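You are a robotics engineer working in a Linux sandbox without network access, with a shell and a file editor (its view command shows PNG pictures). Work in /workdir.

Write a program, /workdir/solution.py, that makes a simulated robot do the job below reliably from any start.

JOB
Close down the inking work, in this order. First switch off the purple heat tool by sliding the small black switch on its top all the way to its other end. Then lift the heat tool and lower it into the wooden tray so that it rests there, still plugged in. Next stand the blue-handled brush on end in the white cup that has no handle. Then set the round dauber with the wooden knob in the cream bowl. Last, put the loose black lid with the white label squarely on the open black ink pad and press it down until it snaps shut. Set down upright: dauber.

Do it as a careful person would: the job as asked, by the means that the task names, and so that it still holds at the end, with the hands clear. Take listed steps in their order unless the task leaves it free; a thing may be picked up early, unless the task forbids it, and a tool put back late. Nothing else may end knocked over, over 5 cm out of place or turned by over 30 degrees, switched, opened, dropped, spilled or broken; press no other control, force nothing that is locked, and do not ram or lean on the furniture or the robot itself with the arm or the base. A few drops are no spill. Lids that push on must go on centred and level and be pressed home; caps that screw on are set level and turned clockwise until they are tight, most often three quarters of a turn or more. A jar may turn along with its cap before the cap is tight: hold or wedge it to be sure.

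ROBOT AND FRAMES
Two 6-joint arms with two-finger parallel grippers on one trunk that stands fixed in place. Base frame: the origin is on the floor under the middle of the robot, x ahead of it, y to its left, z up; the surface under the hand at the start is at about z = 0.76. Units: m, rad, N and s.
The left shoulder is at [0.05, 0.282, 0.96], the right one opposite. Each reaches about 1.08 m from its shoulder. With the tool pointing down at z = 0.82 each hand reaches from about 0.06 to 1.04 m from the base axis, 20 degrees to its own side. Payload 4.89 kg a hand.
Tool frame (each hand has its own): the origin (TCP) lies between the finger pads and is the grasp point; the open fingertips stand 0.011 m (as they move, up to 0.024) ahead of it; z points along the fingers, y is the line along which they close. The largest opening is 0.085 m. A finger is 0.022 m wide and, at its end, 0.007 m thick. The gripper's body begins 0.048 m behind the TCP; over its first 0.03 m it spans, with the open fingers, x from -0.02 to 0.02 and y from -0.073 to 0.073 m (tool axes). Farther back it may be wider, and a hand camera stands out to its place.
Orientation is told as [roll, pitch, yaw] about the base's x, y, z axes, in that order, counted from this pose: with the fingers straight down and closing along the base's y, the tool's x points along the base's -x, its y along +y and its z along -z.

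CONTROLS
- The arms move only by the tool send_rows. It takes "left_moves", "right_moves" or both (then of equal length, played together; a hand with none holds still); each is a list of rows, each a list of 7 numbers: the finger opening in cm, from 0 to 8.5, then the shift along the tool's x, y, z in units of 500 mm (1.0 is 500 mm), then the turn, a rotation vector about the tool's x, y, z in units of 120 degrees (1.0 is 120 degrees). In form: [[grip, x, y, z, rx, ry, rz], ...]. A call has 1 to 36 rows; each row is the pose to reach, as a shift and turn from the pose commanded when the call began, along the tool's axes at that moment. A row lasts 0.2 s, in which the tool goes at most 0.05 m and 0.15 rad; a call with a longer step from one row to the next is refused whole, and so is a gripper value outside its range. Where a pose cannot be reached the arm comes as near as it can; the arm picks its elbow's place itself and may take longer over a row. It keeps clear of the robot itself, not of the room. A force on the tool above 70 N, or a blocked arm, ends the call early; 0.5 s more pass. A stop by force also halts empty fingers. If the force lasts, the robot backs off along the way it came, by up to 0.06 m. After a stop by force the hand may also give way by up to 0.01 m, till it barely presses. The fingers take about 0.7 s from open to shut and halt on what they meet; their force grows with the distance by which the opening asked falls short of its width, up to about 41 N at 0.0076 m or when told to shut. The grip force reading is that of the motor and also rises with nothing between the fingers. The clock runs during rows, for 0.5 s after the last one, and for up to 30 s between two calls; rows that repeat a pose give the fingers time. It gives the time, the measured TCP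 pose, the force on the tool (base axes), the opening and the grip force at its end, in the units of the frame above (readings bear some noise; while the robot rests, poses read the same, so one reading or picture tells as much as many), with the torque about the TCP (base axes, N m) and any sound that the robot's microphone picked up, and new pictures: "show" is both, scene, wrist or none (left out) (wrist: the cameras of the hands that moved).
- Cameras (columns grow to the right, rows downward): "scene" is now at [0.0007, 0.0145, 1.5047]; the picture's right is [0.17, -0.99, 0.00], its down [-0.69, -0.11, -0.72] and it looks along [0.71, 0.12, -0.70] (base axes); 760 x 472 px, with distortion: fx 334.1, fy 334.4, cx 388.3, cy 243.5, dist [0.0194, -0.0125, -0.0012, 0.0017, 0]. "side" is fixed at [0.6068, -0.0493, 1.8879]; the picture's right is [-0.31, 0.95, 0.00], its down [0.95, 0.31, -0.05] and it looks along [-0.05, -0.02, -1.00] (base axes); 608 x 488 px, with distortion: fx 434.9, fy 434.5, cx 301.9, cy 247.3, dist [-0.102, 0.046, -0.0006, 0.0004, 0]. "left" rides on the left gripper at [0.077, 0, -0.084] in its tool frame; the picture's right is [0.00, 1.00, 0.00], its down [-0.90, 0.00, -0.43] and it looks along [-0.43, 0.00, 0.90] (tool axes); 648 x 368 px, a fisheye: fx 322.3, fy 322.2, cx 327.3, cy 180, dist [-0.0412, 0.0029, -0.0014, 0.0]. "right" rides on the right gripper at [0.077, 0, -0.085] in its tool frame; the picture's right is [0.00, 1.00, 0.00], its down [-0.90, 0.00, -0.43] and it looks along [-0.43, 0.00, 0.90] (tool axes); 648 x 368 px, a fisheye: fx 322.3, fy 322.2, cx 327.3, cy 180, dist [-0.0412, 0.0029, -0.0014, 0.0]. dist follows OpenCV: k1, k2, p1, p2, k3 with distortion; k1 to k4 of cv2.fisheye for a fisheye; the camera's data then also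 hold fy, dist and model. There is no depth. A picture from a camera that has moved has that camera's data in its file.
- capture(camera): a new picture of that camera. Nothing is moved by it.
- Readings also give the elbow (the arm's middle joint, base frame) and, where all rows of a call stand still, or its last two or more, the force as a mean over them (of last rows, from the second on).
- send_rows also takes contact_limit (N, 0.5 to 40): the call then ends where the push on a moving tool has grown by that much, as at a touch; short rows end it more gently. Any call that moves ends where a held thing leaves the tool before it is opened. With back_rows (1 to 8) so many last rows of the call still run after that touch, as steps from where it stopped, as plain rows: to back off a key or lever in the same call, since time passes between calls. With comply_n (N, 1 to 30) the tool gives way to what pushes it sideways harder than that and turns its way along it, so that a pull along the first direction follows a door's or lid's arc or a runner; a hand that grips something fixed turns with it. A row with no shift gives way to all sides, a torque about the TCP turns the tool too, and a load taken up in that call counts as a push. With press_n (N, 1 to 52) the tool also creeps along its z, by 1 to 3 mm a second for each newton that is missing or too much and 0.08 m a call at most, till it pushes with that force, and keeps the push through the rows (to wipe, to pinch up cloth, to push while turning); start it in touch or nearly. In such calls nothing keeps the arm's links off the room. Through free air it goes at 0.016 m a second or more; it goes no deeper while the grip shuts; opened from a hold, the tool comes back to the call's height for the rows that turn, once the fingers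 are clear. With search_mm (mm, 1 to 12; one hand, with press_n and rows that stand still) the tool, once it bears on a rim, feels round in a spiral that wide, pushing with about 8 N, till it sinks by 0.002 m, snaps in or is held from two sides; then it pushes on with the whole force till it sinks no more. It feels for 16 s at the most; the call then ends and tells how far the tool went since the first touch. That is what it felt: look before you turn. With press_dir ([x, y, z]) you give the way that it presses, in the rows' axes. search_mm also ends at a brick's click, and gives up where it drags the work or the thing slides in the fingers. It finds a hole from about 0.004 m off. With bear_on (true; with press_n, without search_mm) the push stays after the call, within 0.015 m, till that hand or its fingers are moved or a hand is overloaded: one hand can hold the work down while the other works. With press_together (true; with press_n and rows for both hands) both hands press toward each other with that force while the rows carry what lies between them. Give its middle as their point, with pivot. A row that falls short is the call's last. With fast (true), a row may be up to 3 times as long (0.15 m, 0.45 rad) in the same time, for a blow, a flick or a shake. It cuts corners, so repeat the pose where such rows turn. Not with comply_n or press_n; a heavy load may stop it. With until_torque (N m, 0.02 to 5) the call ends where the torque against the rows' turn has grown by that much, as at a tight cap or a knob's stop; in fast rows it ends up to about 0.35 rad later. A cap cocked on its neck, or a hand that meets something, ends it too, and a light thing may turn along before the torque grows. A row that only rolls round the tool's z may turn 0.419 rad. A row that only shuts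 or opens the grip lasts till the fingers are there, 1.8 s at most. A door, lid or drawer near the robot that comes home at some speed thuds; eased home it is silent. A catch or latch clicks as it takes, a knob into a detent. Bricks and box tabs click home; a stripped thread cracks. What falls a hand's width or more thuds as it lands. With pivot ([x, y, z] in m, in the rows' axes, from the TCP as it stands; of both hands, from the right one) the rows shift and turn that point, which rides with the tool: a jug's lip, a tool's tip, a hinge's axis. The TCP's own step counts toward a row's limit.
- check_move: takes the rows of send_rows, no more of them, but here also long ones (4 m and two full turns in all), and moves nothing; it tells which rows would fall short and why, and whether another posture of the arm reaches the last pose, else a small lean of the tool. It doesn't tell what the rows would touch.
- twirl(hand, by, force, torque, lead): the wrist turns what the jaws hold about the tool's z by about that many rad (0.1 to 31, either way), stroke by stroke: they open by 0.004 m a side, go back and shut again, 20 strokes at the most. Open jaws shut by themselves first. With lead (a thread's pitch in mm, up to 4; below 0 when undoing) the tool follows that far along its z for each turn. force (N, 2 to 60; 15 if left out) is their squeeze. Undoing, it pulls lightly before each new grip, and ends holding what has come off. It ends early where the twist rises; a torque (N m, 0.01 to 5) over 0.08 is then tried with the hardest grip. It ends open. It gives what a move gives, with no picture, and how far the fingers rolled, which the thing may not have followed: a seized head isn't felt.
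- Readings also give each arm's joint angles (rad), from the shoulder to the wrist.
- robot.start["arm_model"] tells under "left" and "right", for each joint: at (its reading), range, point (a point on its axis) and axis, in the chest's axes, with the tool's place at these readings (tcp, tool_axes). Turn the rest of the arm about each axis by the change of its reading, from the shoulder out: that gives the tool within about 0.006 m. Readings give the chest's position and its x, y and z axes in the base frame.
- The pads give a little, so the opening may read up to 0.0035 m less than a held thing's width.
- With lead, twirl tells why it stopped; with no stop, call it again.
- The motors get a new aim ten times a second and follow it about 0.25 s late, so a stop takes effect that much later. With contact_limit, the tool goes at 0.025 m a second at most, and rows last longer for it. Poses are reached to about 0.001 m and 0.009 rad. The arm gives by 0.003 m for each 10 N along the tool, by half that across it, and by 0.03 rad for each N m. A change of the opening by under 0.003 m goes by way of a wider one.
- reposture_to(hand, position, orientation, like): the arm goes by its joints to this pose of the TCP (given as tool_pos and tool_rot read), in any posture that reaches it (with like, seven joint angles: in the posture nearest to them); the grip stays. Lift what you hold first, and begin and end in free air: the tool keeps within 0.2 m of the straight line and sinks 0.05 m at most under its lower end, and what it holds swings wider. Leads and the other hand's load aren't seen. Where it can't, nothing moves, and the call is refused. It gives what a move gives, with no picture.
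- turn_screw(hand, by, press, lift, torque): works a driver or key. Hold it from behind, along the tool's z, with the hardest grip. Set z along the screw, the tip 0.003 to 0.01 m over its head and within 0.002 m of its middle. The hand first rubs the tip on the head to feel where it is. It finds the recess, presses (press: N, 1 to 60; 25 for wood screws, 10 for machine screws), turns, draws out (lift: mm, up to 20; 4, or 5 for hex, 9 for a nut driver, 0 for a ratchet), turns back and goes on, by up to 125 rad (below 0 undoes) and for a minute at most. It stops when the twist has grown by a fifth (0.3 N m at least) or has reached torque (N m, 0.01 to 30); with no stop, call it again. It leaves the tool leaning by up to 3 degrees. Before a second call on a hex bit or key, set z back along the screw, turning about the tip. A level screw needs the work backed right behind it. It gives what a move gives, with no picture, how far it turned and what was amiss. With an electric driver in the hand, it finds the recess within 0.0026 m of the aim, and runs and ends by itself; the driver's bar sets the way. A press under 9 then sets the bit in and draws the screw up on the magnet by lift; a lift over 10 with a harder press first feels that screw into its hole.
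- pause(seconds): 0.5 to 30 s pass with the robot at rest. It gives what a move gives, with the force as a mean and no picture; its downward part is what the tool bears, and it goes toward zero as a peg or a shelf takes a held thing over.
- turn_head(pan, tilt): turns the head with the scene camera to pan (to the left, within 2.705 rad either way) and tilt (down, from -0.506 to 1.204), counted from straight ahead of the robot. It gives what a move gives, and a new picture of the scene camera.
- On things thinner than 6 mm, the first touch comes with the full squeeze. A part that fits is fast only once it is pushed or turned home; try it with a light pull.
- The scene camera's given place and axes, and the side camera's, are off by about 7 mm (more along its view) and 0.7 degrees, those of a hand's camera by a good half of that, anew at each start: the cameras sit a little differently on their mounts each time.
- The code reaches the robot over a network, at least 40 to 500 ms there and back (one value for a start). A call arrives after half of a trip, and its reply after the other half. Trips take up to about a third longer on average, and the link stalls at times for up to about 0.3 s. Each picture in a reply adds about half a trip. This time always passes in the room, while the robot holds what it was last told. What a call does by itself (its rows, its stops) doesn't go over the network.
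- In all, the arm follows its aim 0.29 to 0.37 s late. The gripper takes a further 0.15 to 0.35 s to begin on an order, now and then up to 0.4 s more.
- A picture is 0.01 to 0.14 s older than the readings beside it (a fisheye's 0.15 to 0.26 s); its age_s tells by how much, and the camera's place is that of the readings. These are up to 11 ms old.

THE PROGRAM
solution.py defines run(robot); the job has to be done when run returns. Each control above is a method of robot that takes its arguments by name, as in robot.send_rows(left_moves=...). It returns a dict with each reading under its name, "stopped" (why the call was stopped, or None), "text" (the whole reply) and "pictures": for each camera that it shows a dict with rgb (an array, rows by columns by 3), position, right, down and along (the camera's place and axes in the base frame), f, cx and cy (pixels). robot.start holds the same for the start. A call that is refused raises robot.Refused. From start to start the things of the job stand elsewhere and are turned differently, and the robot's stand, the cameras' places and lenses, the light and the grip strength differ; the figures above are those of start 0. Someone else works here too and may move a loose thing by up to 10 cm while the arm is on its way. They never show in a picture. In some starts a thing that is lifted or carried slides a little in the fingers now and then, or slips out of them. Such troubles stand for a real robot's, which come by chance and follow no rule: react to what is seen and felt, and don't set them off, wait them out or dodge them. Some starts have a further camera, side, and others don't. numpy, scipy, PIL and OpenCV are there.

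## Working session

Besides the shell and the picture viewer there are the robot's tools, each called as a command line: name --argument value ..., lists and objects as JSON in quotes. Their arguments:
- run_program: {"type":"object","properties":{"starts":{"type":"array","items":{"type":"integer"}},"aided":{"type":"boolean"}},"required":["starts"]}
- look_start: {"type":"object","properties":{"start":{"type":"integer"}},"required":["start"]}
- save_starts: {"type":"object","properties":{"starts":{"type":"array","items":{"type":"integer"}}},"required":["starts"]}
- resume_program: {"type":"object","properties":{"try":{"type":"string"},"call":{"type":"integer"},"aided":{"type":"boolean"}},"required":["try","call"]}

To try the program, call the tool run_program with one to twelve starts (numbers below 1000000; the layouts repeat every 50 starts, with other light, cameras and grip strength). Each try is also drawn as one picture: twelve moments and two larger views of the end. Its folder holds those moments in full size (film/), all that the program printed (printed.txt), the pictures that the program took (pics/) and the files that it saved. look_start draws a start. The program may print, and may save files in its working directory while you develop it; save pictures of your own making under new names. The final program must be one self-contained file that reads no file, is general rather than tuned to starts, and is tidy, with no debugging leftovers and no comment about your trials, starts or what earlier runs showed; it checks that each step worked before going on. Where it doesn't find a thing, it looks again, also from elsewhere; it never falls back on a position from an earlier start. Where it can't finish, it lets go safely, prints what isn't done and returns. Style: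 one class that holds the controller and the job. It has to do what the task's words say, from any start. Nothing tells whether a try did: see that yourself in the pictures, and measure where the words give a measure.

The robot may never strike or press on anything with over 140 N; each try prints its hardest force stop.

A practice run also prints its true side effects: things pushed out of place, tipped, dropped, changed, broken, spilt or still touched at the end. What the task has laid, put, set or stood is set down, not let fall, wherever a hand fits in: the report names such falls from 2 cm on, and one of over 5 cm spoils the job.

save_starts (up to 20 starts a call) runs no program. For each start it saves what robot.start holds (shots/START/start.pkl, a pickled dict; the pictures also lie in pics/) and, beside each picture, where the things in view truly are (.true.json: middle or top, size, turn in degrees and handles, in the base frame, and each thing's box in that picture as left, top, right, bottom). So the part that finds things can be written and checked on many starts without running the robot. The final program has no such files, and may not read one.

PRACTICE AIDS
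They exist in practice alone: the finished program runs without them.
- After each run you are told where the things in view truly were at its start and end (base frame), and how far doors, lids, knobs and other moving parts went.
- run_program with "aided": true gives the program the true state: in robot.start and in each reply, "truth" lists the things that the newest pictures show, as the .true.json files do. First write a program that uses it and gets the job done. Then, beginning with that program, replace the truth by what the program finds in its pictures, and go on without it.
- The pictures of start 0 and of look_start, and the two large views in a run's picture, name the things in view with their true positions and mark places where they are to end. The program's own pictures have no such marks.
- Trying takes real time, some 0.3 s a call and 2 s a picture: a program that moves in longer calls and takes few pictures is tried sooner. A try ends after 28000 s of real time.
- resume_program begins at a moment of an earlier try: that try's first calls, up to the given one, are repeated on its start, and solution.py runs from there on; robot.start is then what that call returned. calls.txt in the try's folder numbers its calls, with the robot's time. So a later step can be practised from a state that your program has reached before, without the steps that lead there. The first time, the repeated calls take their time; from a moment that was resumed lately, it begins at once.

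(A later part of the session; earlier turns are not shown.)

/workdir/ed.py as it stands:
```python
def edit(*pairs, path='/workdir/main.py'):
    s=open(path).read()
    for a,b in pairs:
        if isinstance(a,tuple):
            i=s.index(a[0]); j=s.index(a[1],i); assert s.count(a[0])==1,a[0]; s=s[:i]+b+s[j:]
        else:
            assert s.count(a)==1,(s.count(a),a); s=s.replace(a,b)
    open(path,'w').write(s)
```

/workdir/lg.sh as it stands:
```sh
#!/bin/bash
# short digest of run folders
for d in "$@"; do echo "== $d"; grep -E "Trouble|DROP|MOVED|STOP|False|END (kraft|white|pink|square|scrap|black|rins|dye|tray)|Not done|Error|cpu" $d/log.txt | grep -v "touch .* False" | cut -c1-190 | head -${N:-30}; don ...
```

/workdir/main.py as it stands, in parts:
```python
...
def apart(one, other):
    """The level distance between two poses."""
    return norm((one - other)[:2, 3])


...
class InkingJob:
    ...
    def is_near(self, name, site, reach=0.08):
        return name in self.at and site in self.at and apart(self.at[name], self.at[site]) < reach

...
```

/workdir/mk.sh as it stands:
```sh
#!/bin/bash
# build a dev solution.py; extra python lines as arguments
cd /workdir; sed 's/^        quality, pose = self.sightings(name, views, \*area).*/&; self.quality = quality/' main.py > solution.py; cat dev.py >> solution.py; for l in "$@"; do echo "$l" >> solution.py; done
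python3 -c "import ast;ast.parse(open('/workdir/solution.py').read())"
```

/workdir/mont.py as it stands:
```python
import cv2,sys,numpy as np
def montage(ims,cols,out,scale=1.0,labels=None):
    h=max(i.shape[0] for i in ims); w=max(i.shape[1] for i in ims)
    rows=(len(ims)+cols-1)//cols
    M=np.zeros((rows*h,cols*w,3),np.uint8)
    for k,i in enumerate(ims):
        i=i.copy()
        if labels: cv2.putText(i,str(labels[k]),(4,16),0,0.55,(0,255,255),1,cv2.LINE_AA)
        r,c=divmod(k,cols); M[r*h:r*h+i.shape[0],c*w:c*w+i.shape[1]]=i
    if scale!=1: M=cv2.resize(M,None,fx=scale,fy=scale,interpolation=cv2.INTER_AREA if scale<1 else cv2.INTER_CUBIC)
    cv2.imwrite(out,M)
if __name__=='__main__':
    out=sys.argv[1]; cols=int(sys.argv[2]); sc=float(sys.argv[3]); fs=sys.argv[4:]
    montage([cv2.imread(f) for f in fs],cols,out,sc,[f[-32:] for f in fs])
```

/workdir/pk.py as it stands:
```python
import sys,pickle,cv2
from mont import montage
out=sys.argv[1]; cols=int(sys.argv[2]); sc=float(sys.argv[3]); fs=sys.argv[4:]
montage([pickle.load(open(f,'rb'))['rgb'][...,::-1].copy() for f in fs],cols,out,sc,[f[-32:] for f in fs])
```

run_program --starts '[53]' --aided true

```text
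start 53: the program ran to its end; ended at 211 s after 105 calls; force stops 0; side effects: ink dauber was let fall 5 cm into its place; picture: runs/022_start53/film.png
truly, at the start (base frame, m): heat tool switch middle [0.89, -0.286, 0.82], slid to 0.012 (shut 0.0, open 0.012); heat tool middle [0.89, -0.285, 0.788], turned -64.0 degrees; tray for finished cards middle [0.621, -0.082, 0.772], turned -112.0 degrees; wash brush middle [0.489, 0.015, 0.765], turned 94.0 degrees; rinsing cup middle [0.797, 0.063, 0.8], turned -97.0 degrees; ink dauber middle [0.86, 0.191, 0.814], turned -90.0 degrees; dye bowl middle [0.63, 0.465, 0.782], turned -172.0 degrees; black ink pad middle [0.86, 0.191, 0.771], turned -74.0 degrees; heat tool cord middle [0.692, -0.44, 0.765]
truly, at the end (base frame, m): heat tool switch middle [0.89, -0.286, 0.82], slid to 0.012 (shut 0.0, open 0.012); heat tool middle [0.89, -0.285, 0.788], turned -64.0 degrees; tray for finished cards middle [0.621, -0.082, 0.772], turned -112.0 degrees; wash brush middle [0.489, 0.015, 0.765], turned 94.0 degrees; rinsing cup middle [0.797, 0.063, 0.8], turned -97.0 degrees; ink dauber middle [0.631, 0.463, 0.802], turned 135.0 degrees; dye bowl middle [0.627, 0.465, 0.782], turned -172.0 degrees; black ink pad middle [0.86, 0.191, 0.771], turned -74.0 degrees
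truly, parts that move: heat tool switch slides from 0 (shut) to 12 (open) mm: 12 at the start, 12 to 12 on the way, 12 at the end
```

```bash
cd /workdir && ls runs | tail -2; sed -n 14,70p runs/022_start53/log.txt | cut -c1-160
```

```text
021_start71
022_start53
   13 c47 pick-descend track dauber True 0.86 err [ 0.6 -0.   0. ] 0.0 tilt 0
   14 c50 pick-descend track dauber True 0.87 err [ 0.4 -0.1  0. ] 0.0 tilt 0
   DROP dauber 0.89 [631.1 446.4 858. ]
Trouble: injected drop.
   15 c62 is_in_bowl-look_at track bowl True 1.0 err [-0.1  0.  -0.5] 0.0 tilt 0
   15 c62 is_in_bowl-look_at best dauber 0.36 err [  3.6 -14.3  10. ] 0.0 tilt 73
   16 c65 set_dauber-approach track dauber False 0.34 err [ 18.1 -20.5  22. ] 0.0 tilt 73
   19 c74 find_near-look_at find dauber True 0.91 err [-0.2  0.2 -3.1] 0.0 tilt 73
Trouble: the dauber was not seen at its place.
   20 c77 is_in_bowl-look_at track bowl True 1.0 err [-0.   0.1 -0.5] 0.0 tilt 0
   20 c77 is_in_bowl-look_at best dauber 0.34 err [  3.9 -14.   10. ] 0.0 tilt 73
   21 c80 set_dauber-look_at track bowl True 1.0 err [-0.2 -0.1 -0.5] 0.0 tilt 0
   22 c83 set_dauber-approach track dauber True 0.64 err [ 1.8 -1.8 -3.1] 0.0 tilt 73
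   23 c86 pick-descend track dauber True 0.53 err [ 3.1 -3.1 -3.1] 0.0 tilt 73
   24 c89 pick-descend track dauber True 0.41 err [-2.4  3.6 -2.1] 0.0 tilt 75
   touch -5.9 True
   25 c103 is_in_bowl-look_at track bowl True 1.0 err [ 0.2  0.1 -0.5] 0.0 tilt 0
   25 c103 is_in_bowl-look_at best dauber 0.97 err [1.2 0.2 0. ] 0.0 tilt 0
RESULT set_dauber True
STEP close_pad call 103 t 206.0
STEP slide_papers_back call 104 t 209.5
END ink dauber moved 356 turned 45 [0.631, 0.463, 0.802] 0 
cpu 15 t 210.8 pics 26
```

```bash
cd /workdir && ./mk.sh "SKIP=('switch_off','stow_tool','set_dauber','slide_papers_back','close_pad')" "DROP={'brush':(0.1,1.05,0)}"
```

```text
(no output)
```

run_program --starts '[51,52,55,64,65,70]' --aided true

```text
start 51: the program ran to its end; ended at 272 s after 155 calls; force stops 0; side effects: none; picture: runs/023_start51/film.png
truly, at the start (base frame, m): heat tool switch middle [0.796, -0.243, 0.82], slid to 0.012 (shut 0.0, open 0.012); heat tool middle [0.796, -0.244, 0.788], turned 83.0 degrees; tray for finished cards middle [0.57, -0.202, 0.773], turned -164.0 degrees; wash brush middle [0.578, -0.028, 0.765], turned 2.0 degrees; rinsing cup middle [0.572, 0.098, 0.8], turned -2.0 degrees; ink dauber middle [0.81, 0.191, 0.814], turned -90.0 degrees; dye bowl middle [0.413, 0.179, 0.782], turned -86.0 degrees; black ink pad middle [0.81, 0.191, 0.771], turned -74.0 degrees; heat tool cord middle [0.689, -0.37, 0.766]; white tag middle [0.69, -0.26, 0.76], turned -96.0 degrees; kraft backing card middle [0.685, -0.4, 0.76], turned -86.0 degrees; heat tool plug middle [0.845, -0.473, 0.835], turned 180.0 degrees; square acrylic block middle [0.702, 0.178, 0.77], turned -77.0 degrees; long lettering stamp middle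 [0.702, 0.178, 0.764], turned 103.0 degrees; ink pad lid middle [0.72, -0.04, 0.766], turned -90.0 degrees
truly, at the end (base frame, m): heat tool switch middle [0.796, -0.243, 0.82], slid to 0.012 (shut 0.0, open 0.012); heat tool middle [0.796, -0.244, 0.788], turned 83.0 degrees; tray for finished cards middle [0.57, -0.202, 0.773], turned -164.0 degrees; wash brush middle [0.6, 0.104, 0.849], turned 13.0 degrees; rinsing cup middle [0.572, 0.098, 0.8], turned -2.0 degrees; ink dauber middle [0.81, 0.191, 0.814], turned -90.0 degrees; dye bowl middle [0.413, 0.179, 0.782], turned -86.0 degrees; black ink pad middle [0.81, 0.191, 0.771], turned -74.0 degrees
truly, parts that move: heat tool switch slides from 0 (shut) to 12 (open) mm: 12 at the start, 12 to 12 on the way, 12 at the end

start 52: the program ran to its end; ended at 183 s after 105 calls; force stops 0; side effects: none; picture: runs/023_start52/film.png
truly, at the start (base frame, m): heat tool switch middle [0.805, -0.321, 0.82], slid to 0.012 (shut 0.0, open 0.012); heat tool middle [0.804, -0.322, 0.788], turned 11.0 degrees; tray for finished cards middle [0.545, -0.072, 0.772], turned -61.0 degrees; wash brush middle [0.649, 0.126, 0.765], turned 172.0 degrees; rinsing cup middle [0.411, 0.199, 0.8], turned -81.0 degrees; ink dauber middle [0.81, 0.241, 0.814], turned -90.0 degrees; dye bowl middle [0.603, 0.537, 0.782], turned -87.0 degrees; black ink pad middle [0.81, 0.241, 0.771], turned -74.0 degrees; white tag middle [0.69, -0.21, 0.76], turned -96.0 degrees; kraft backing card middle [0.685, -0.35, 0.76], turned -86.0 degrees; heat tool cord middle [0.695, -0.389, 0.768]; heat tool plug middle [0.845, -0.423, 0.835], turned 180.0 degrees; ink pad lid middle [0.72, 0.01, 0.766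], turned -90.0 degrees; wooden stamp middle [0.9, -0.095, 0.772], turned -10.0 degrees; square acrylic block middle [0.702, 0.228, 0.77], turned -77.0 degrees; long lettering stamp middle [0.702, 0.228, 0.764], turned 103.0 degrees
truly, at the end (base frame, m): heat tool switch middle [0.805, -0.321, 0.82], slid to 0.012 (shut 0.0, open 0.012); heat tool middle [0.804, -0.322, 0.788], turned 11.0 degrees; tray for finished cards middle [0.545, -0.072, 0.772], turned -61.0 degrees; wash brush middle [0.433, 0.208, 0.838], turned -160.0 degrees; rinsing cup middle [0.411, 0.199, 0.8], turned -81.0 degrees; ink dauber middle [0.81, 0.241, 0.814], turned -90.0 degrees; dye bowl middle [0.603, 0.537, 0.782], turned -87.0 degrees; black ink pad middle [0.81, 0.241, 0.771], turned -74.0 degrees
truly, parts that move: heat tool switch slides from 0 (shut) to 12 (open) mm: 12 at the start, 12 to 12 on the way, 12 at the end

start 55: the program ran to its end; ended at 188 s after 109 calls; force stops 0; side effects: none; picture: runs/023_start55/film.png
truly, at the start (base frame, m): heat tool switch middle [0.762, -0.228, 0.82], slid to 0.012 (shut 0.0, open 0.012); heat tool middle [0.761, -0.228, 0.788], turned 42.0 degrees; tray for finished cards middle [0.503, -0.098, 0.772], turned -135.0 degrees; wash brush middle [0.35, 0.308, 0.765], turned -90.0 degrees; rinsing cup middle [0.517, 0.23, 0.8], turned -174.0 degrees; ink dauber middle [0.76, 0.241, 0.814], turned -90.0 degrees; dye bowl middle [0.432, 0.417, 0.782], turned -83.0 degrees; black ink pad middle [0.76, 0.241, 0.771], turned -74.0 degrees; pink ledger card middle [0.716, 0.433, 0.763], turned -82.0 degrees; scrap paper sheet middle [0.756, 0.472, 0.763]; square acrylic block middle [0.652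, 0.228, 0.77], turned -77.0 degrees; long lettering stamp middle [0.652, 0.228, 0.764], turned 103.0 degrees; white tag middle [0.64, -0.21, 0.76], turned -96.0 degrees; craft mat middle [0.849, 0.466, 0.761], turned -90.0 degrees; heat tool cord middle [0.665, -0.336, 0.765]; kraft backing card middle [0.635, -0.35, 0.76], turned -86.0 degrees
truly, at the end (base frame, m): heat tool switch middle [0.762, -0.228, 0.82], slid to 0.012 (shut 0.0, open 0.012); heat tool middle [0.761, -0.228, 0.788], turned 42.0 degrees; tray for finished cards middle [0.503, -0.098, 0.772], turned -135.0 degrees; wash brush middle [0.544, 0.23, 0.838], turned 3.0 degrees; rinsing cup middle [0.52, 0.228, 0.8], turned -174.0 degrees; ink dauber middle [0.76, 0.241, 0.814], turned -90.0 degrees; dye bowl middle [0.432, 0.417, 0.782], turned -83.0 degrees; black ink pad middle [0.76, 0.241, 0.771], turned -74.0 degrees; kraft backing card middle [0.635, -0.35, 0.76], turned -86.0 degrees
truly, parts that move: heat tool switch slides from 0 (shut) to 12 (open) mm: 12 at the start, 12 to 12 on the way, 12 at the end

start 64: the program ran to its end; ended at 222 s after 116 calls; force stops 0; side effects: none; picture: runs/023_start64/film.png
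truly, at the start (base frame, m): heat tool switch middle [0.801, -0.33, 0.82], slid to 0.012 (shut 0.0, open 0.012); heat tool middle [0.801, -0.329, 0.788], turned -76.0 degrees; tray for finished cards middle [0.556, -0.194, 0.772], turned 13.0 degrees; wash brush middle [0.646, 0.02, 0.765], turned -13.0 degrees; rinsing cup middle [0.484, 0.042, 0.8], turned 77.0 degrees; ink dauber middle [0.86, 0.141, 0.814], turned -90.0 degrees; dye bowl middle [0.601, 0.21, 0.782], turned 9.0 degrees; black ink pad middle [0.86, 0.141, 0.771], turned -74.0 degrees; square acrylic block middle [0.752, 0.128, 0.77], turned -77.0 degrees; long lettering stamp middle [0.752, 0.128, 0.764], turned 103.0 degrees; pink ledger card middle [0.816, 0.333, 0.763], turned -82.0 degrees; scrap paper sheet middle [0.856, 0.372, 0.763]; white tag middle [0.74, -0.31, 0.76], turned -96.0 degrees; kraft backing card middle [0.735, -0.45, 0.76], turned -86.0 degrees; small monogram stamp middle [0.928, 0.101, 0.764], turned -106.0 degrees; heat tool cord middle [0.655, -0.502, 0.765]
truly, at the end (base frame, m): heat tool switch middle [0.801, -0.33, 0.82], slid to 0.012 (shut 0.0, open 0.012); heat tool middle [0.801, -0.329, 0.788], turned -76.0 degrees; tray for finished cards middle [0.556, -0.194, 0.772], turned 13.0 degrees; wash brush middle [0.508, 0.026, 0.849], turned -31.0 degrees; rinsing cup middle [0.484, 0.042, 0.8], turned 77.0 degrees; ink dauber middle [0.86, 0.141, 0.814], turned -90.0 degrees; dye bowl middle [0.601, 0.21, 0.782], turned 9.0 degrees; black ink pad middle [0.86, 0.141, 0.771], turned -74.0 degrees; heat tool cord middle [0.655, -0.502, 0.765]
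truly, parts that move: heat tool switch slides from 0 (shut) to 12 (open) mm: 12 at the start, 12 to 12 on the way, 12 at the end

start 65: the program ran to its end; ended at 199 s after 117 calls; force stops 0; side effects: none; picture: runs/023_start65/film.png
truly, at the start (base frame, m): heat tool switch middle [0.749, -0.331, 0.82], slid to 0.012 (shut 0.0, open 0.012); heat tool middle [0.749, -0.331, 0.788], turned -105.0 degrees; tray for finished cards middle [0.58, -0.23, 0.772], turned -90.0 degrees; wash brush middle [0.467, 0.032, 0.765], turned -23.0 degrees; rinsing cup middle [0.435, -0.077, 0.8], turned -102.0 degrees; ink dauber middle [0.809, 0.141, 0.814], turned -90.0 degrees; dye bowl middle [0.534, 0.355, 0.782], turned 130.0 degrees; black ink pad middle [0.809, 0.141, 0.771], turned -74.0 degrees; square acrylic block middle [0.702, 0.129, 0.77], turned -77.0 degrees; long lettering stamp middle [0.702, 0.129, 0.764], turned 103.0 degrees; white tag middle [0.69, -0.31, 0.76], turned -96.0 degrees
truly, at the end (base frame, m): heat tool switch middle [0.749, -0.331, 0.82], slid to 0.012 (shut 0.0, open 0.012); heat tool middle [0.749, -0.331, 0.788], turned -105.0 degrees; tray for finished cards middle [0.58, -0.23, 0.772], turned -90.0 degrees; wash brush middle [0.456, -0.098, 0.849], turned -40.0 degrees; rinsing cup middle [0.435, -0.077, 0.8], turned -102.0 degrees; ink dauber middle [0.809, 0.141, 0.814], turned -90.0 degrees; dye bowl middle [0.534, 0.355, 0.782], turned 130.0 degrees; black ink pad middle [0.809, 0.141, 0.771], turned -74.0 degrees; heat tool cord middle [0.585, -0.507, 0.765]
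truly, parts that move: heat tool switch slides from 0 (shut) to 12 (open) mm: 12 at the start, 12 to 12 on the way, 12 at the end

start 70: the program ran to its end; ended at 145 s after 63 calls; force stops 0; side effects: none; picture: runs/023_start70/film.png
truly, at the start (base frame, m): heat tool switch middle [0.777, -0.223, 0.82], slid to 0.012 (shut 0.0, open 0.012); heat tool middle [0.776, -0.223, 0.788], turned -9.0 degrees; tray for finished cards middle [0.591, -0.128, 0.772], turned 91.0 degrees; wash brush middle [0.584, 0.187, 0.765], turned -142.0 degrees; rinsing cup middle [0.62, 0.057, 0.8], turned -90.0 degrees; ink dauber middle [0.86, 0.191, 0.814], turned -90.0 degrees; dye bowl middle [0.646, 0.43, 0.782], turned -58.0 degrees; black ink pad middle [0.86, 0.191, 0.771], turned -74.0 degrees; square acrylic block middle [0.752, 0.178, 0.77], turned -77.0 degrees; long lettering stamp middle [0.752, 0.178, 0.764], turned 103.0 degrees; pink ledger card middle [0.816, 0.383, 0.763], turned -82.0 degrees; white tag middle [0.74, -0.26, 0.76], turned -96.0 degrees; scrap paper sheet middle [0.856, 0.422, 0.763]; ink pad lid middle [0.77, -0.04, 0.766], turned -90.0 degrees
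truly, at the end (base frame, m): heat tool switch middle [0.777, -0.223, 0.82], slid to 0.012 (shut 0.0, open 0.012); heat tool middle [0.776, -0.223, 0.788], turned -9.0 degrees; tray for finished cards middle [0.591, -0.128, 0.772], turned 91.0 degrees; wash brush middle [0.599, 0.164, 0.804], turned -77.0 degrees; rinsing cup middle [0.62, 0.057, 0.8], turned -90.0 degrees; ink dauber middle [0.86, 0.191, 0.814], turned -90.0 degrees; dye bowl middle [0.646, 0.43, 0.782], turned -58.0 degrees; black ink pad middle [0.86, 0.191, 0.771], turned -74.0 degrees
truly, parts that move: heat tool switch slides from 0 (shut) to 12 (open) mm: 12 at the start, 12 to 12 on the way, 12 at the end
```

```bash
cd /workdir && N=24 ./lg.sh runs/023_start*
```

```text
== runs/023_start51
   DROP brush 0.31 [613.   10.8 875.5]
Trouble: injected drop.
   17 c67 stand_brush-approach track brush False 0.43 err [24.1  1.9  0. ] -1.1 tilt 9
Trouble: the brush was not seen at its place.
   STOP stopped in row 7 (left hand): the held thing left the tool; the commanded pose is now the measured one
Trouble: the brush slipped out of the fingers.
   28 c106 stand_brush-approach track brush False 0.07 err [-44.2  60.5   0. ] -31.6 tilt 9
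Trouble: the brush was not seen at its place.
cpu 18 t 271.8 pics 41
== runs/023_start52
   DROP brush 0.12 [662.7 129.  871.9]
Trouble: injected drop.
   15 c62 stand_brush-approach track brush False 0.16 err [27.8 -0.   0. ] -167.5 tilt 9
Trouble: the brush was not seen at its place.
cpu 15 t 182.7 pics 26
== runs/023_start55
   DROP brush 0.25 [402.7 263.2 875.2]
Trouble: injected drop.
   17 c67 stand_brush-approach track brush False 0.14 err [ -3.9 -17.5   0. ] 65.1 tilt 9
Trouble: the brush was not seen at its place.
cpu 15 t 187.5 pics 28
== runs/023_start64
   DROP brush 0.85 [540.   21.9 942.8]
Trouble: injected drop.
   17 c68 stand_brush-approach track brush False 0.15 err [-39.7 -22.2   0. ] 48.1 tilt 171
Trouble: the brush was not seen at its place.
cpu 16 t 221.8 pics 30
== runs/023_start65
   DROP brush 0.76 [468.5 -87.4 937.2]
Trouble: injected drop.
   17 c67 stand_brush-approach track brush False 0.08 err [-14.6 -41.5   0. ] 68.4 tilt 9
Trouble: the brush was not seen at its place.
cpu 16 t 199.4 pics 30
== runs/023_start70
   DROP brush 0.4 [597.1 127.5 891.6]
Trouble: injected drop.
cpu 14 t 144.4 pics 17
```

```bash
cd /workdir && sed -n 8,40p runs/023_start70/log.txt | cut -c1-160; python3 pk.py v/a.png 2 1.0 runs/023_start70/{14,15,16}_*.pkl
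```

```text
   11 c39 prepare-look_at find pad True 0.81 err [-0.4 -0.9 -0.5] 1.2 tilt 0
STEP switch_off call 40 t 86.1
STEP stow_tool call 40 t 86.1
STEP stand_brush call 41 t 99.1
   12 c44 stand_brush-approach track brush True 1.0 err [0.5 0.4 0. ] 0.4 tilt 1
   13 c47 pick-descend track brush True 0.9 err [0.1 0.2 0. ] 0.6 tilt 1
   14 c50 pick-descend track brush True 0.88 err [1.2 1.4 0. ] 0.4 tilt 1
   DROP brush 0.4 [597.1 127.5 891.6]
Trouble: injected drop.
   16 c61 is_in_cup-look_at track cup True 0.93 err [-0.5 -0.3  0. ] 0.0 tilt 0
   16 c61 is_in_cup-look_at best brush 0.4 err [ 15.3 -79.3  39.1] -152.2 tilt 28
RESULT stand_brush True
STEP set_dauber call 61 t 138.1
STEP close_pad call 61 t 138.1
STEP slide_papers_back call 62 t 142.9
END wash brush moved 48 turned 65 [0.599, 0.164, 0.804] 28 
cpu 14 t 144.4 pics 17
```

View /workdir/v/a.png

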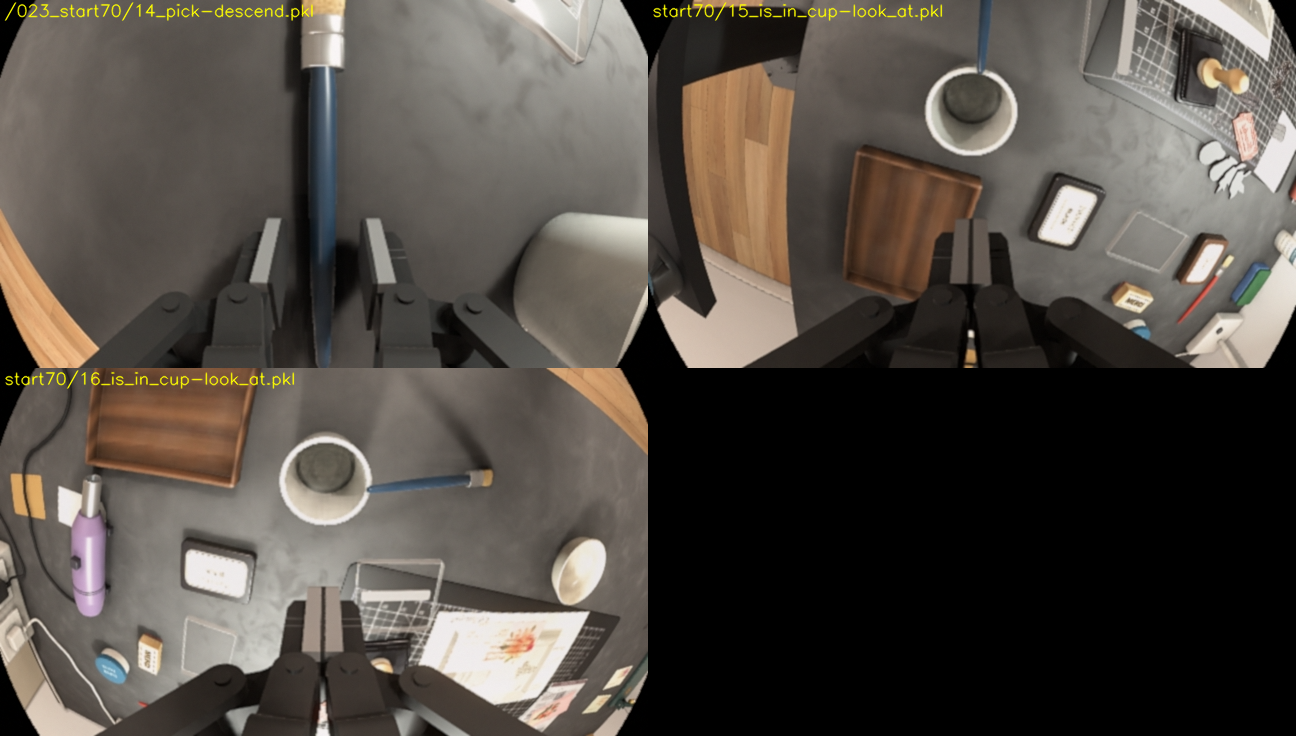

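```bash
cd /workdir && grep -h "is_in_cup.*best brush" runs/01[2-9]_*/log.txt runs/02*/log.txt | awk '{print $6, $0}' | sort -n | cut -c1-120 | head -24; echo; grep -h "is_in_bowl.*best dauber" runs/01[2-9]_*/log.txt runs/02*/log.txt | awk '{print $6, $NF}' | sort -n | uniq -c | tr '\n' ';'
```

```text
0.14    16 c64 is_in_cup-look_at best brush 0.14 err [ 91.7 -51.   74.2] 63.1 tilt 9
0.16    27 c103 is_in_cup-look_at best brush 0.16 err [-72.1  22.2  76.4] 77.5 tilt 9
0.18    33 c121 is_in_cup-look_at best brush 0.18 err [-65.8  33.3  70.7] 109.0 tilt 9
0.22    16 c65 is_in_cup-look_at best brush 0.22 err [-59.3   8.6  82.3] -24.1 tilt 171
0.22    22 c83 is_in_cup-look_at best brush 0.22 err [-41.9 -14.   73.1] -71.3 tilt 9
0.23    16 c64 is_in_cup-look_at best brush 0.23 err [-20.   66.   68.5] 88.6 tilt 9
0.25    22 c82 is_in_cup-look_at best brush 0.25 err [-23.8  60.3  79.1] 84.0 tilt 9
0.31    22 c84 is_in_cup-look_at best brush 0.31 err [-68.8  25.4  70.8] -104.7 tilt 171
0.33    16 c64 is_in_cup-look_at best brush 0.33 err [-83.2 -28.5  76.5] 58.1 tilt 9
0.4    16 c61 is_in_cup-look_at best brush 0.4 err [ 15.3 -79.3  39.1] -152.2 tilt 28
0.64    33 c129 is_in_cup-look_at best brush 0.64 err [-9.3 -1.1 -9.3] -21.8 tilt 81
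0.86    25 c103 is_in_cup-look_at best brush 0.86 err [-0.8  0.3 -4.8] -1.5 tilt 56
0.87    49 c186 is_in_cup-look_at best brush 0.87 err [-0.5 -0.9 -3.3] 0.6 tilt 54
0.88    33 c131 is_in_cup-look_at best brush 0.88 err [-4.6  4.5 -5.4] 2.9 tilt 68
0.9    43 c164 is_in_cup-look_at best brush 0.9 err [-1.2  0.7 -3.6] 0.3 tilt 54
0.92    29 c115 is_in_cup-look_at best brush 0.92 err [-5.2  4.8 -0.8] 0.5 tilt 70
0.94    40 c153 is_in_cup-look_at best brush 0.94 err [ -7.2  -2.  -11.4] 1.2 tilt 70
0.95    34 c135 is_in_cup-look_at best brush 0.95 err [ -9.4   1.5 -12.7] 1.8 tilt 69
0.95    37 c142 is_in_cup-look_at best brush 0.95 err [-7.8  0.9 -8.4] 2.1 tilt 69
0.95    37 c146 is_in_cup-look_at best brush 0.95 err [ -9.9  -1.3 -13.2] 1.2 tilt 68
0.95    55 c204 is_in_cup-look_at best brush 0.95 err [ -9.8   4.  -14.5] 3.3 tilt 71
0.96    29 c114 is_in_cup-look_at best brush 0.96 err [-6.1  2.4 -6.3] 2.1 tilt 111
0.96    33 c133 is_in_cup-look_at best brush 0.96 err [-5.   2.1 -9.1] 1.5 tilt 69
0.96    34 c133 is_in_cup-look_at best brush 0.96 err [-5.2 -2.2 -1.2] 2.2 tilt 69

      1 0.07 95;      1 0.1 92;      3 0.1 95;      5 0.11 95;      1 0.12 95;      2 0.13 95;      1 0.14 92;      1 0.16 92;      2 0.27 60;      1 0.28 59;      1 0.28 60;      1 0.29 59;      1 0.29 60;      3 0.3 59;      1 0.3 60;      1 0.31 132;      2 0.31 59;      1 0.32 84;      2 0.33 84;      1 0.34 73;      1 0.35 84;      1 0.36 73;      1 0.36 85;      1 0.37 84;      3 0.37 85;      1 0.38 84;      1 0.39 84;      1 0.41 73;      1 0.41 84;      1 0.43 73;      1 0.49 9;      1 0.5 9;      1 0.62 0;      1 0.66 0;      1 0.69 0;      2 0.72 0;      2 0.73 0;      1 0.74 0;      1 0.75 0;      1 0.76 0;      1 0.77 0;      1 0.8 0;      4 0.81 0;      1 0.82 0;      1 0.83 0;      1 0.84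 0;      1 0.86 0;      2 0.89 0;      1 0.9 0;      2 0.92 0;      1 0.94 0;      1 0.97 0;
```

```bash
cd /workdir && python3 - <<'EOF'
from ed import edit
edit(('''    def is_near(self, name, site, reach=0.08):
        return name in self.at and site in self.at and apart(self.at[name], self.at[site]) < reach
''','''    def may_be_in(self, name, site, reach=0.08):
        """Whether a thing is near a site, or else lost from sight."""
        return site in self.at and (name not in self.at or apart(self.at[name], self.at[site]) < reach)
'''),
('''        if not self.is_near(name, "tray"):
''','''        if name not in self.at or not self.may_be_in(name, "tray"):
'''),
('''        return self.is_near(name, "tray", 0.035) and askew < 0.3''','''        return apart(self.at["tray"], self.at[name]) < 0.035 and askew < 0.3'''),
('''self.is_near("brush", "cup", 0.12)''','''self.may_be_in("brush", "cup", 0.12)'''),
('''self.is_near("dauber", "bowl")''','''self.may_be_in("dauber", "bowl")'''),
('''        if support > 0.4:
            self.at["brush"] = pose
        return support > 0.4
''','''        if support > 0.55:
            self.at["brush"] = pose
        return support > 0.55
'''),
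('''        if support > 0.5:
            self.at["dauber"] = pose
        return support > 0.5
''','''        if support > 0.53:
            self.at["dauber"] = pose
        return support > 0.53
'''))
EOF
grep -n "is_near" main.py dev.py; ./mk.sh "SKIP=('switch_off','stow_tool','set_dauber','slide_papers_back','close_pad')" "DROP={'brush':(0.1,1.05,0)}"
```

```text
(no output)
```

run_program --starts '[70,73,75,79]' --aided true

```text
start 70: the program ran to its end; ended at 263 s after 117 calls; force stops 0; side effects: none; picture: runs/024_start70/film.png
truly, at the start (base frame, m): heat tool switch middle [0.777, -0.223, 0.82], slid to 0.012 (shut 0.0, open 0.012); heat tool middle [0.776, -0.223, 0.788], turned -9.0 degrees; tray for finished cards middle [0.591, -0.128, 0.772], turned 91.0 degrees; wash brush middle [0.584, 0.187, 0.765], turned -142.0 degrees; rinsing cup middle [0.62, 0.057, 0.8], turned -90.0 degrees; ink dauber middle [0.86, 0.191, 0.814], turned -90.0 degrees; dye bowl middle [0.646, 0.43, 0.782], turned -58.0 degrees; black ink pad middle [0.86, 0.191, 0.771], turned -74.0 degrees; square acrylic block middle [0.752, 0.178, 0.77], turned -77.0 degrees; long lettering stamp middle [0.752, 0.178, 0.764], turned 103.0 degrees; pink ledger card middle [0.816, 0.383, 0.763], turned -82.0 degrees; white tag middle [0.74, -0.26, 0.76], turned -96.0 degrees; scrap paper sheet middle [0.856, 0.422, 0.763]; ink pad lid middle [0.77, -0.04, 0.766], turned -90.0 degrees
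truly, at the end (base frame, m): heat tool switch middle [0.777, -0.223, 0.82], slid to 0.012 (shut 0.0, open 0.012); heat tool middle [0.776, -0.223, 0.788], turned -9.0 degrees; tray for finished cards middle [0.591, -0.128, 0.772], turned 91.0 degrees; wash brush middle [0.645, 0.07, 0.852], turned -148.0 degrees; rinsing cup middle [0.62, 0.057, 0.8], turned -90.0 degrees; ink dauber middle [0.86, 0.191, 0.814], turned -90.0 degrees; dye bowl middle [0.646, 0.43, 0.782], turned -58.0 degrees; black ink pad middle [0.86, 0.191, 0.771], turned -74.0 degrees
truly, parts that move: heat tool switch slides from 0 (shut) to 12 (open) mm: 12 at the start, 12 to 12 on the way, 12 at the end

start 73: the program ran to its end; ended at 202 s after 108 calls; force stops 0; side effects: none; picture: runs/024_start73/film.png
truly, at the start (base frame, m): heat tool switch middle [0.777, -0.289, 0.82], slid to 0.012 (shut 0.0, open 0.012); heat tool middle [0.777, -0.288, 0.788], turned -125.0 degrees; tray for finished cards middle [0.44, -0.108, 0.772], turned -82.0 degrees; wash brush middle [0.39, 0.271, 0.765], turned 130.0 degrees; rinsing cup middle [0.423, 0.129, 0.8], turned 81.0 degrees; ink dauber middle [0.759, 0.241, 0.814], turned -90.0 degrees; dye bowl middle [0.49, 0.418, 0.782], turned -4.0 degrees; black ink pad middle [0.759, 0.241, 0.771], turned -74.0 degrees; square acrylic block middle [0.652, 0.229, 0.77], turned -77.0 degrees; long lettering stamp middle [0.652, 0.229, 0.764], turned 103.0 degrees; white tag middle [0.64, -0.21, 0.76], turned -96.0 degrees; ink pad lid middle [0.67, 0.01, 0.766], turned -90.0 degrees; pink ledger card middle [0.715, 0.433, 0.763], turned -82.0 degrees; kraft backing card middle [0.635, -0.35, 0.76], turned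 -86.0 degrees
truly, at the end (base frame, m): heat tool switch middle [0.777, -0.289, 0.82], slid to 0.012 (shut 0.0, open 0.012); heat tool middle [0.777, -0.288, 0.788], turned -125.0 degrees; tray for finished cards middle [0.44, -0.108, 0.772], turned -82.0 degrees; wash brush middle [0.446, 0.123, 0.839], turned -13.0 degrees; rinsing cup middle [0.423, 0.129, 0.8], turned 81.0 degrees; ink dauber middle [0.759, 0.241, 0.814], turned -90.0 degrees; dye bowl middle [0.49, 0.418, 0.782], turned -4.0 degrees; black ink pad middle [0.759, 0.241, 0.771], turned -74.0 degrees; heat tool cord middle [0.54, -0.407, 0.765]; kraft backing card middle [0.635, -0.35, 0.76], turned -86.0 degrees
truly, parts that move: heat tool switch slides from 0 (shut) to 12 (open) mm: 12 at the start, 12 to 12 on the way, 12 at the end

start 75: the program ran to its end; ended at 208 s after 116 calls; force stops 0; side effects: none; picture: runs/024_start75/film.png
truly, at the start (base frame, m): heat tool switch middle [0.744, -0.215, 0.82], slid to 0.012 (shut 0.0, open 0.012); heat tool middle [0.744, -0.216, 0.788], turned 86.0 degrees; tray for finished cards middle [0.489, -0.166, 0.772], turned 162.0 degrees; wash brush middle [0.415, 0.058, 0.765], turned -59.0 degrees; rinsing cup middle [0.601, 0.005, 0.8], turned 58.0 degrees; ink dauber middle [0.81, 0.191, 0.814], turned -90.0 degrees; dye bowl middle [0.537, 0.216, 0.782], turned 79.0 degrees; black ink pad middle [0.81, 0.191, 0.771], turned -74.0 degrees; square acrylic block middle [0.702, 0.178, 0.77], turned -77.0 degrees; long lettering stamp middle [0.702, 0.178, 0.764], turned 103.0 degrees; white tag middle [0.69, -0.26, 0.76], turned -96.0 degrees; ink pad lid middle [0.72, -0.04, 0.766], turned -90.0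 degrees; heat tool cord middle [0.664, -0.356, 0.765]
truly, at the end (base frame, m): heat tool switch middle [0.744, -0.215, 0.82], slid to 0.012 (shut 0.0, open 0.012); heat tool middle [0.744, -0.216, 0.788], turned 86.0 degrees; tray for finished cards middle [0.489, -0.166, 0.772], turned 162.0 degrees; wash brush middle [0.579, -0.014, 0.848], turned -139.0 degrees; rinsing cup middle [0.601, 0.005, 0.8], turned 58.0 degrees; ink dauber middle [0.81, 0.191, 0.814], turned -90.0 degrees; dye bowl middle [0.537, 0.216, 0.782], turned 79.0 degrees; black ink pad middle [0.81, 0.191, 0.771], turned -74.0 degrees
truly, parts that move: heat tool switch slides from 0 (shut) to 12 (open) mm: 12 at the start, 12 to 12 on the way, 12 at the end

start 79: the program ran to its end; ended at 555 s after 289 calls; force stops 0; side effects: none; picture: runs/024_start79/film.png
truly, at the start (base frame, m): heat tool switch middle [0.745, -0.22, 0.82], slid to 0.012 (shut 0.0, open 0.012); heat tool middle [0.745, -0.221, 0.788], turned 87.0 degrees; tray for finished cards middle [0.459, -0.193, 0.772], turned 12.0 degrees; wash brush middle [0.418, 0.18, 0.765], turned 92.0 degrees; rinsing cup middle [0.529, 0.158, 0.8], turned 179.0 degrees; ink dauber middle [0.759, 0.191, 0.814], turned -90.0 degrees; dye bowl middle [0.494, 0.429, 0.782], turned -94.0 degrees; black ink pad middle [0.759, 0.191, 0.771], turned -74.0 degrees; white tag middle [0.64, -0.26, 0.76], turned -96.0 degrees; square acrylic block middle [0.652, 0.179, 0.77], turned -77.0 degrees; ink pad lid middle [0.67, -0.04, 0.766], turned -90.0 degrees; long lettering stamp middle [0.652, 0.179, 0.764], turned 103.0 degrees; pink ledger card middle [0.715, 0.383, 0.763], turned -82.0 degrees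; heat tool cord middle [0.637, -0.353, 0.766]
truly, at the end (base frame, m): heat tool switch middle [0.745, -0.22, 0.82], slid to 0.012 (shut 0.0, open 0.012); heat tool middle [0.745, -0.221, 0.788], turned 87.0 degrees; tray for finished cards middle [0.459, -0.193, 0.772], turned 12.0 degrees; wash brush middle [0.485, 0.168, 0.765], turned 54.0 degrees; rinsing cup middle [0.529, 0.158, 0.8], turned 179.0 degrees; ink dauber middle [0.759, 0.191, 0.814], turned -90.0 degrees; dye bowl middle [0.494, 0.429, 0.782], turned -94.0 degrees; black ink pad middle [0.759, 0.191, 0.771], turned -74.0 degrees; kraft backing card middle [0.635, -0.4, 0.76], turned -86.0 degrees; heat tool cord middle [0.637, -0.353, 0.766]
truly, parts that move: heat tool switch slides from 0 (shut) to 12 (open) mm: 12 at the start, 12 to 12 on the way, 12 at the end
```

```bash
cd /workdir && N=24 ./lg.sh runs/024_start*
```

```text
== runs/024_start70
   DROP brush 0.4 [597.2 127.  891.6]
Trouble: injected drop.
   17 c67 stand_brush-approach track brush False 0.04 err [-27.4 -51.8   0. ] 73.7 tilt 9
Trouble: the brush was not seen at its place.
cpu 17 t 262.8 pics 30
== runs/024_start73
   DROP brush 0.89 [461.  118.8 954.3]
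Trouble: injected drop.
   17 c65 stand_brush-approach track brush False 0.09 err [-135.    11.2    0. ] 5.2 tilt 171
Trouble: the brush was not seen at its place.
cpu 16 t 202.1 pics 28
== runs/024_start75
   DROP brush 0.49 [504.4   2.1 899.8]
Trouble: injected drop.
   17 c67 stand_brush-approach track brush False 0.08 err [ 6.5 -5.2  0. ] 96.2 tilt 9
Trouble: the brush was not seen at its place.
cpu 17 t 208.2 pics 30
== runs/024_start79
   DROP brush 0.5 [488.6 184.1 898.9]
Trouble: injected drop.
   17 c68 stand_brush-approach track brush False 0.1 err [ 3.9 22.2  0. ] -52.9 tilt 171
Trouble: the brush was not seen at its place.
Trouble: the fingers missed the brush.
Trouble: the fingers missed the brush.
Trouble: the fingers missed the brush.
Trouble: the fingers missed the brush.
Trouble: the fingers missed the brush.
Trouble: the fingers missed the brush.
Trouble: the fingers missed the brush.
Trouble: the fingers missed the brush.
Trouble: the fingers missed the brush.
Trouble: the fingers missed the brush.
RESULT stand_brush False
Not done: stand the brush in the cup.
Not done: set the dauber in the bowl.
Not done: shut the ink pad with its lid.
Not done: slide back the paper that the cord dragged.
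cpu 23 t 554.4 pics 73
```

```bash
cd /workdir && sed -n 10,50p runs/024_start79/log.txt | cut -c1-160; ls runs/024_start79/*.pkl | sed -n 16,32p; python3 pk.py v/a.png 3 0.7 runs/024_start79/{20,23,24,25,29,30}_*.pkl
```

```text
STEP stow_tool call 40 t 87.7
STEP stand_brush call 41 t 100.8
   12 c44 stand_brush-approach track brush True 1.0 err [ 0.2 -0.5  0. ] 0.1 tilt 1
   13 c47 pick-descend track brush True 0.98 err [ 0.2 -0.3  0. ] 0.1 tilt 1
   14 c50 pick-descend track brush True 0.91 err [ 0.2 -1.7  0. ] -0.0 tilt 1
   DROP brush 0.5 [488.6 184.1 898.9]
Trouble: injected drop.
   16 c64 is_in_cup-look_at track cup True 0.96 err [ 0.1 -0.1  0. ] 0.0 tilt 0
   16 c64 is_in_cup-look_at best brush 0.47 err [14.5  2.1 79. ] -177.6 tilt 171
   17 c68 stand_brush-approach track brush False 0.1 err [ 3.9 22.2  0. ] -52.9 tilt 171
   20 c77 find_near-look_at find brush True 0.93 err [0.1 0.9 0. ] 0.2 tilt 171
Trouble: the brush was not seen at its place.
   22 c83 is_in_cup-look_at track cup True 0.94 err [0.3 0.1 0. ] 0.0 tilt 0
   22 c83 is_in_cup-look_at best brush 0.26 err [ 24.4 -17.4  78.3] 14.8 tilt 171
   23 c87 stand_brush-approach track brush True 0.98 err [0.7 1.  0. ] 0.2 tilt 171
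   24 c90 pick-descend track brush True 0.93 err [0.5 0.8 0. ] 0.2 tilt 171
   25 c93 pick-descend track brush True 0.76 err [0.7 0.7 0. ] 0.3 tilt 171
Trouble: the fingers missed the brush.
   27 c104 is_in_cup-look_at track cup True 0.97 err [0.1 0.7 0. ] 0.0 tilt 0
   27 c104 is_in_cup-look_at best brush 0.29 err [30.6 16.8 75.9] -2.4 tilt 171
   28 c107 stand_brush-approach track brush True 0.98 err [0.7 1.2 0. ] -0.4 tilt 171
   29 c110 pick-descend track brush True 0.94 err [0.6 0.9 0. ] -0.3 tilt 171
   30 c113 pick-descend track brush True 0.76 err [0.4 0.8 0. ] -0.2 tilt 171
Trouble: the fingers missed the brush.
   32 c123 is_in_cup-look_at track cup True 0.97 err [-0.1  0.4  0. ] 0.0 tilt 0
   32 c123 is_in_cup-look_at best brush 0.31 err [23.7 12.6 75.3] -8.7 tilt 171
   33 c126 stand_brush-approach track brush True 0.98 err [0.9 1.4 0. ] -0.4 tilt 171
   34 c129 pick-descend track brush True 0.95 err [0.7 0.9 0. ] -0.3 tilt 171
   35 c132 pick-descend track brush True 0.74 err [0.6 1.1 0. ] -0.2 tilt 171
Trouble: the fingers missed the brush.
   37 c144 is_in_cup-look_at track cup True 0.97 err [0.1 0.6 0. ] 0.0 tilt 0
   37 c144 is_in_cup-look_at best brush 0.29 err [31.8 17.8 74.4] -2.8 tilt 171
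   38 c147 stand_brush-approach track brush True 0.97 err [1.  1.3 0. ] -0.4 tilt 171
   39 c150 pick-descend track brush True 0.96 err [0.5 1.3 0. ] -0.3 tilt 171
   40 c153 pick-descend track brush True 0.8 err [0.5 1.2 0. ] -0.3 tilt 171
Trouble: the fingers missed the brush.
   42 c165 is_in_cup-look_at track cup True 0.97 err [0.1 0.5 0. ] 0.0 tilt 0
   42 c165 is_in_cup-look_at best brush 0.32 err [28.5 13.6 74.9] -3.5 tilt 171
   43 c168 stand_brush-approach track brush True 0.96 err [0.5 1.4 0. ] -0.5 tilt 171
   44 c171 pick-descend track brush True 0.94 err [0.7 1.4 0. ] -0.5 tilt 171
   45 c174 pick-descend track brush True 0.74 err [0.6 0.9 0. ] -0.4 tilt 171
runs/024_start79/15_is_in_cup-look_at.pkl
runs/024_start79/16_is_in_cup-look_at.pkl
runs/024_start79/17_stand_brush-approach.pkl
runs/024_start79/18_find_near-look_at.pkl
runs/024_start79/19_find_near-look_at.pkl
runs/024_start79/20_find_near-look_at.pkl
runs/024_start79/21_is_in_cup-look_at.pkl
runs/024_start79/22_is_in_cup-look_at.pkl
runs/024_start79/23_stand_brush-approach.pkl
runs/024_start79/24_pick-descend.pkl
runs/024_start79/25_pick-descend.pkl
runs/024_start79/26_is_in_cup-look_at.pkl
runs/024_start79/27_is_in_cup-look_at.pkl
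runs/024_start79/28_stand_brush-approach.pkl
runs/024_start79/29_pick-descend.pkl
runs/024_start79/30_pick-descend.pkl
runs/024_start79/31_is_in_cup-look_at.pkl
```

View /workdir/v/a.png

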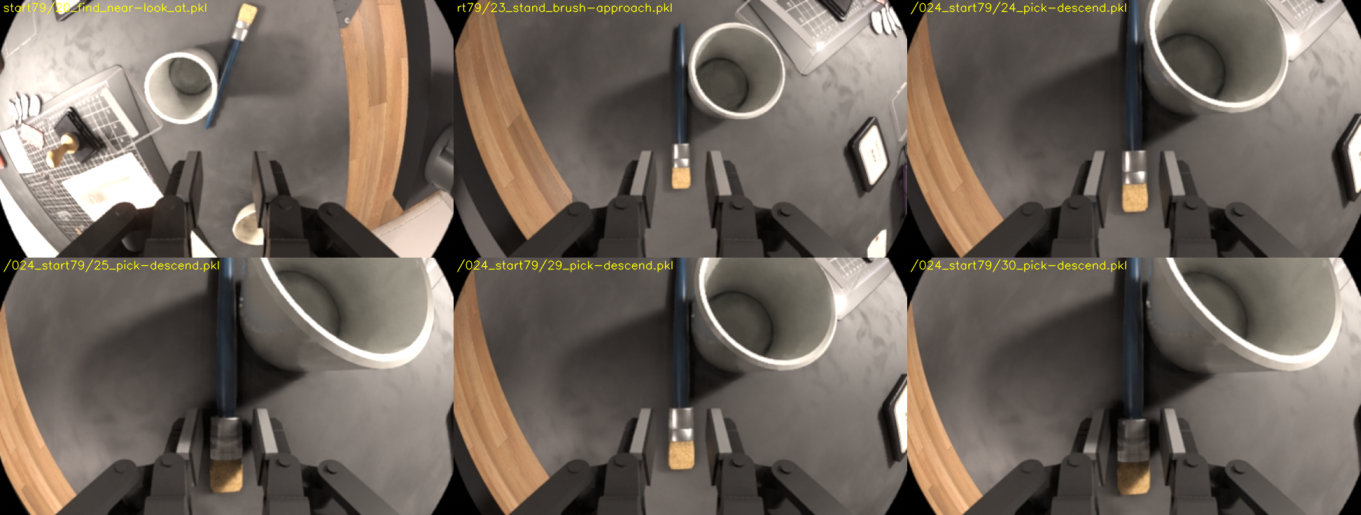

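```bash
cd /workdir && python3 - <<'EOF'
from ed import edit
edit(("0.028, 0.01), (0.004, 0.016))","0.028, 0.01), (0.004, 0.021))"))
EOF
./mk.sh "SKIP=('switch_off','stow_tool','slide_papers_back')" "DROP={'brush':(0.1,1.05,0),'lid':(0.1,1.05,0)}"
```

```text
(no output)
```

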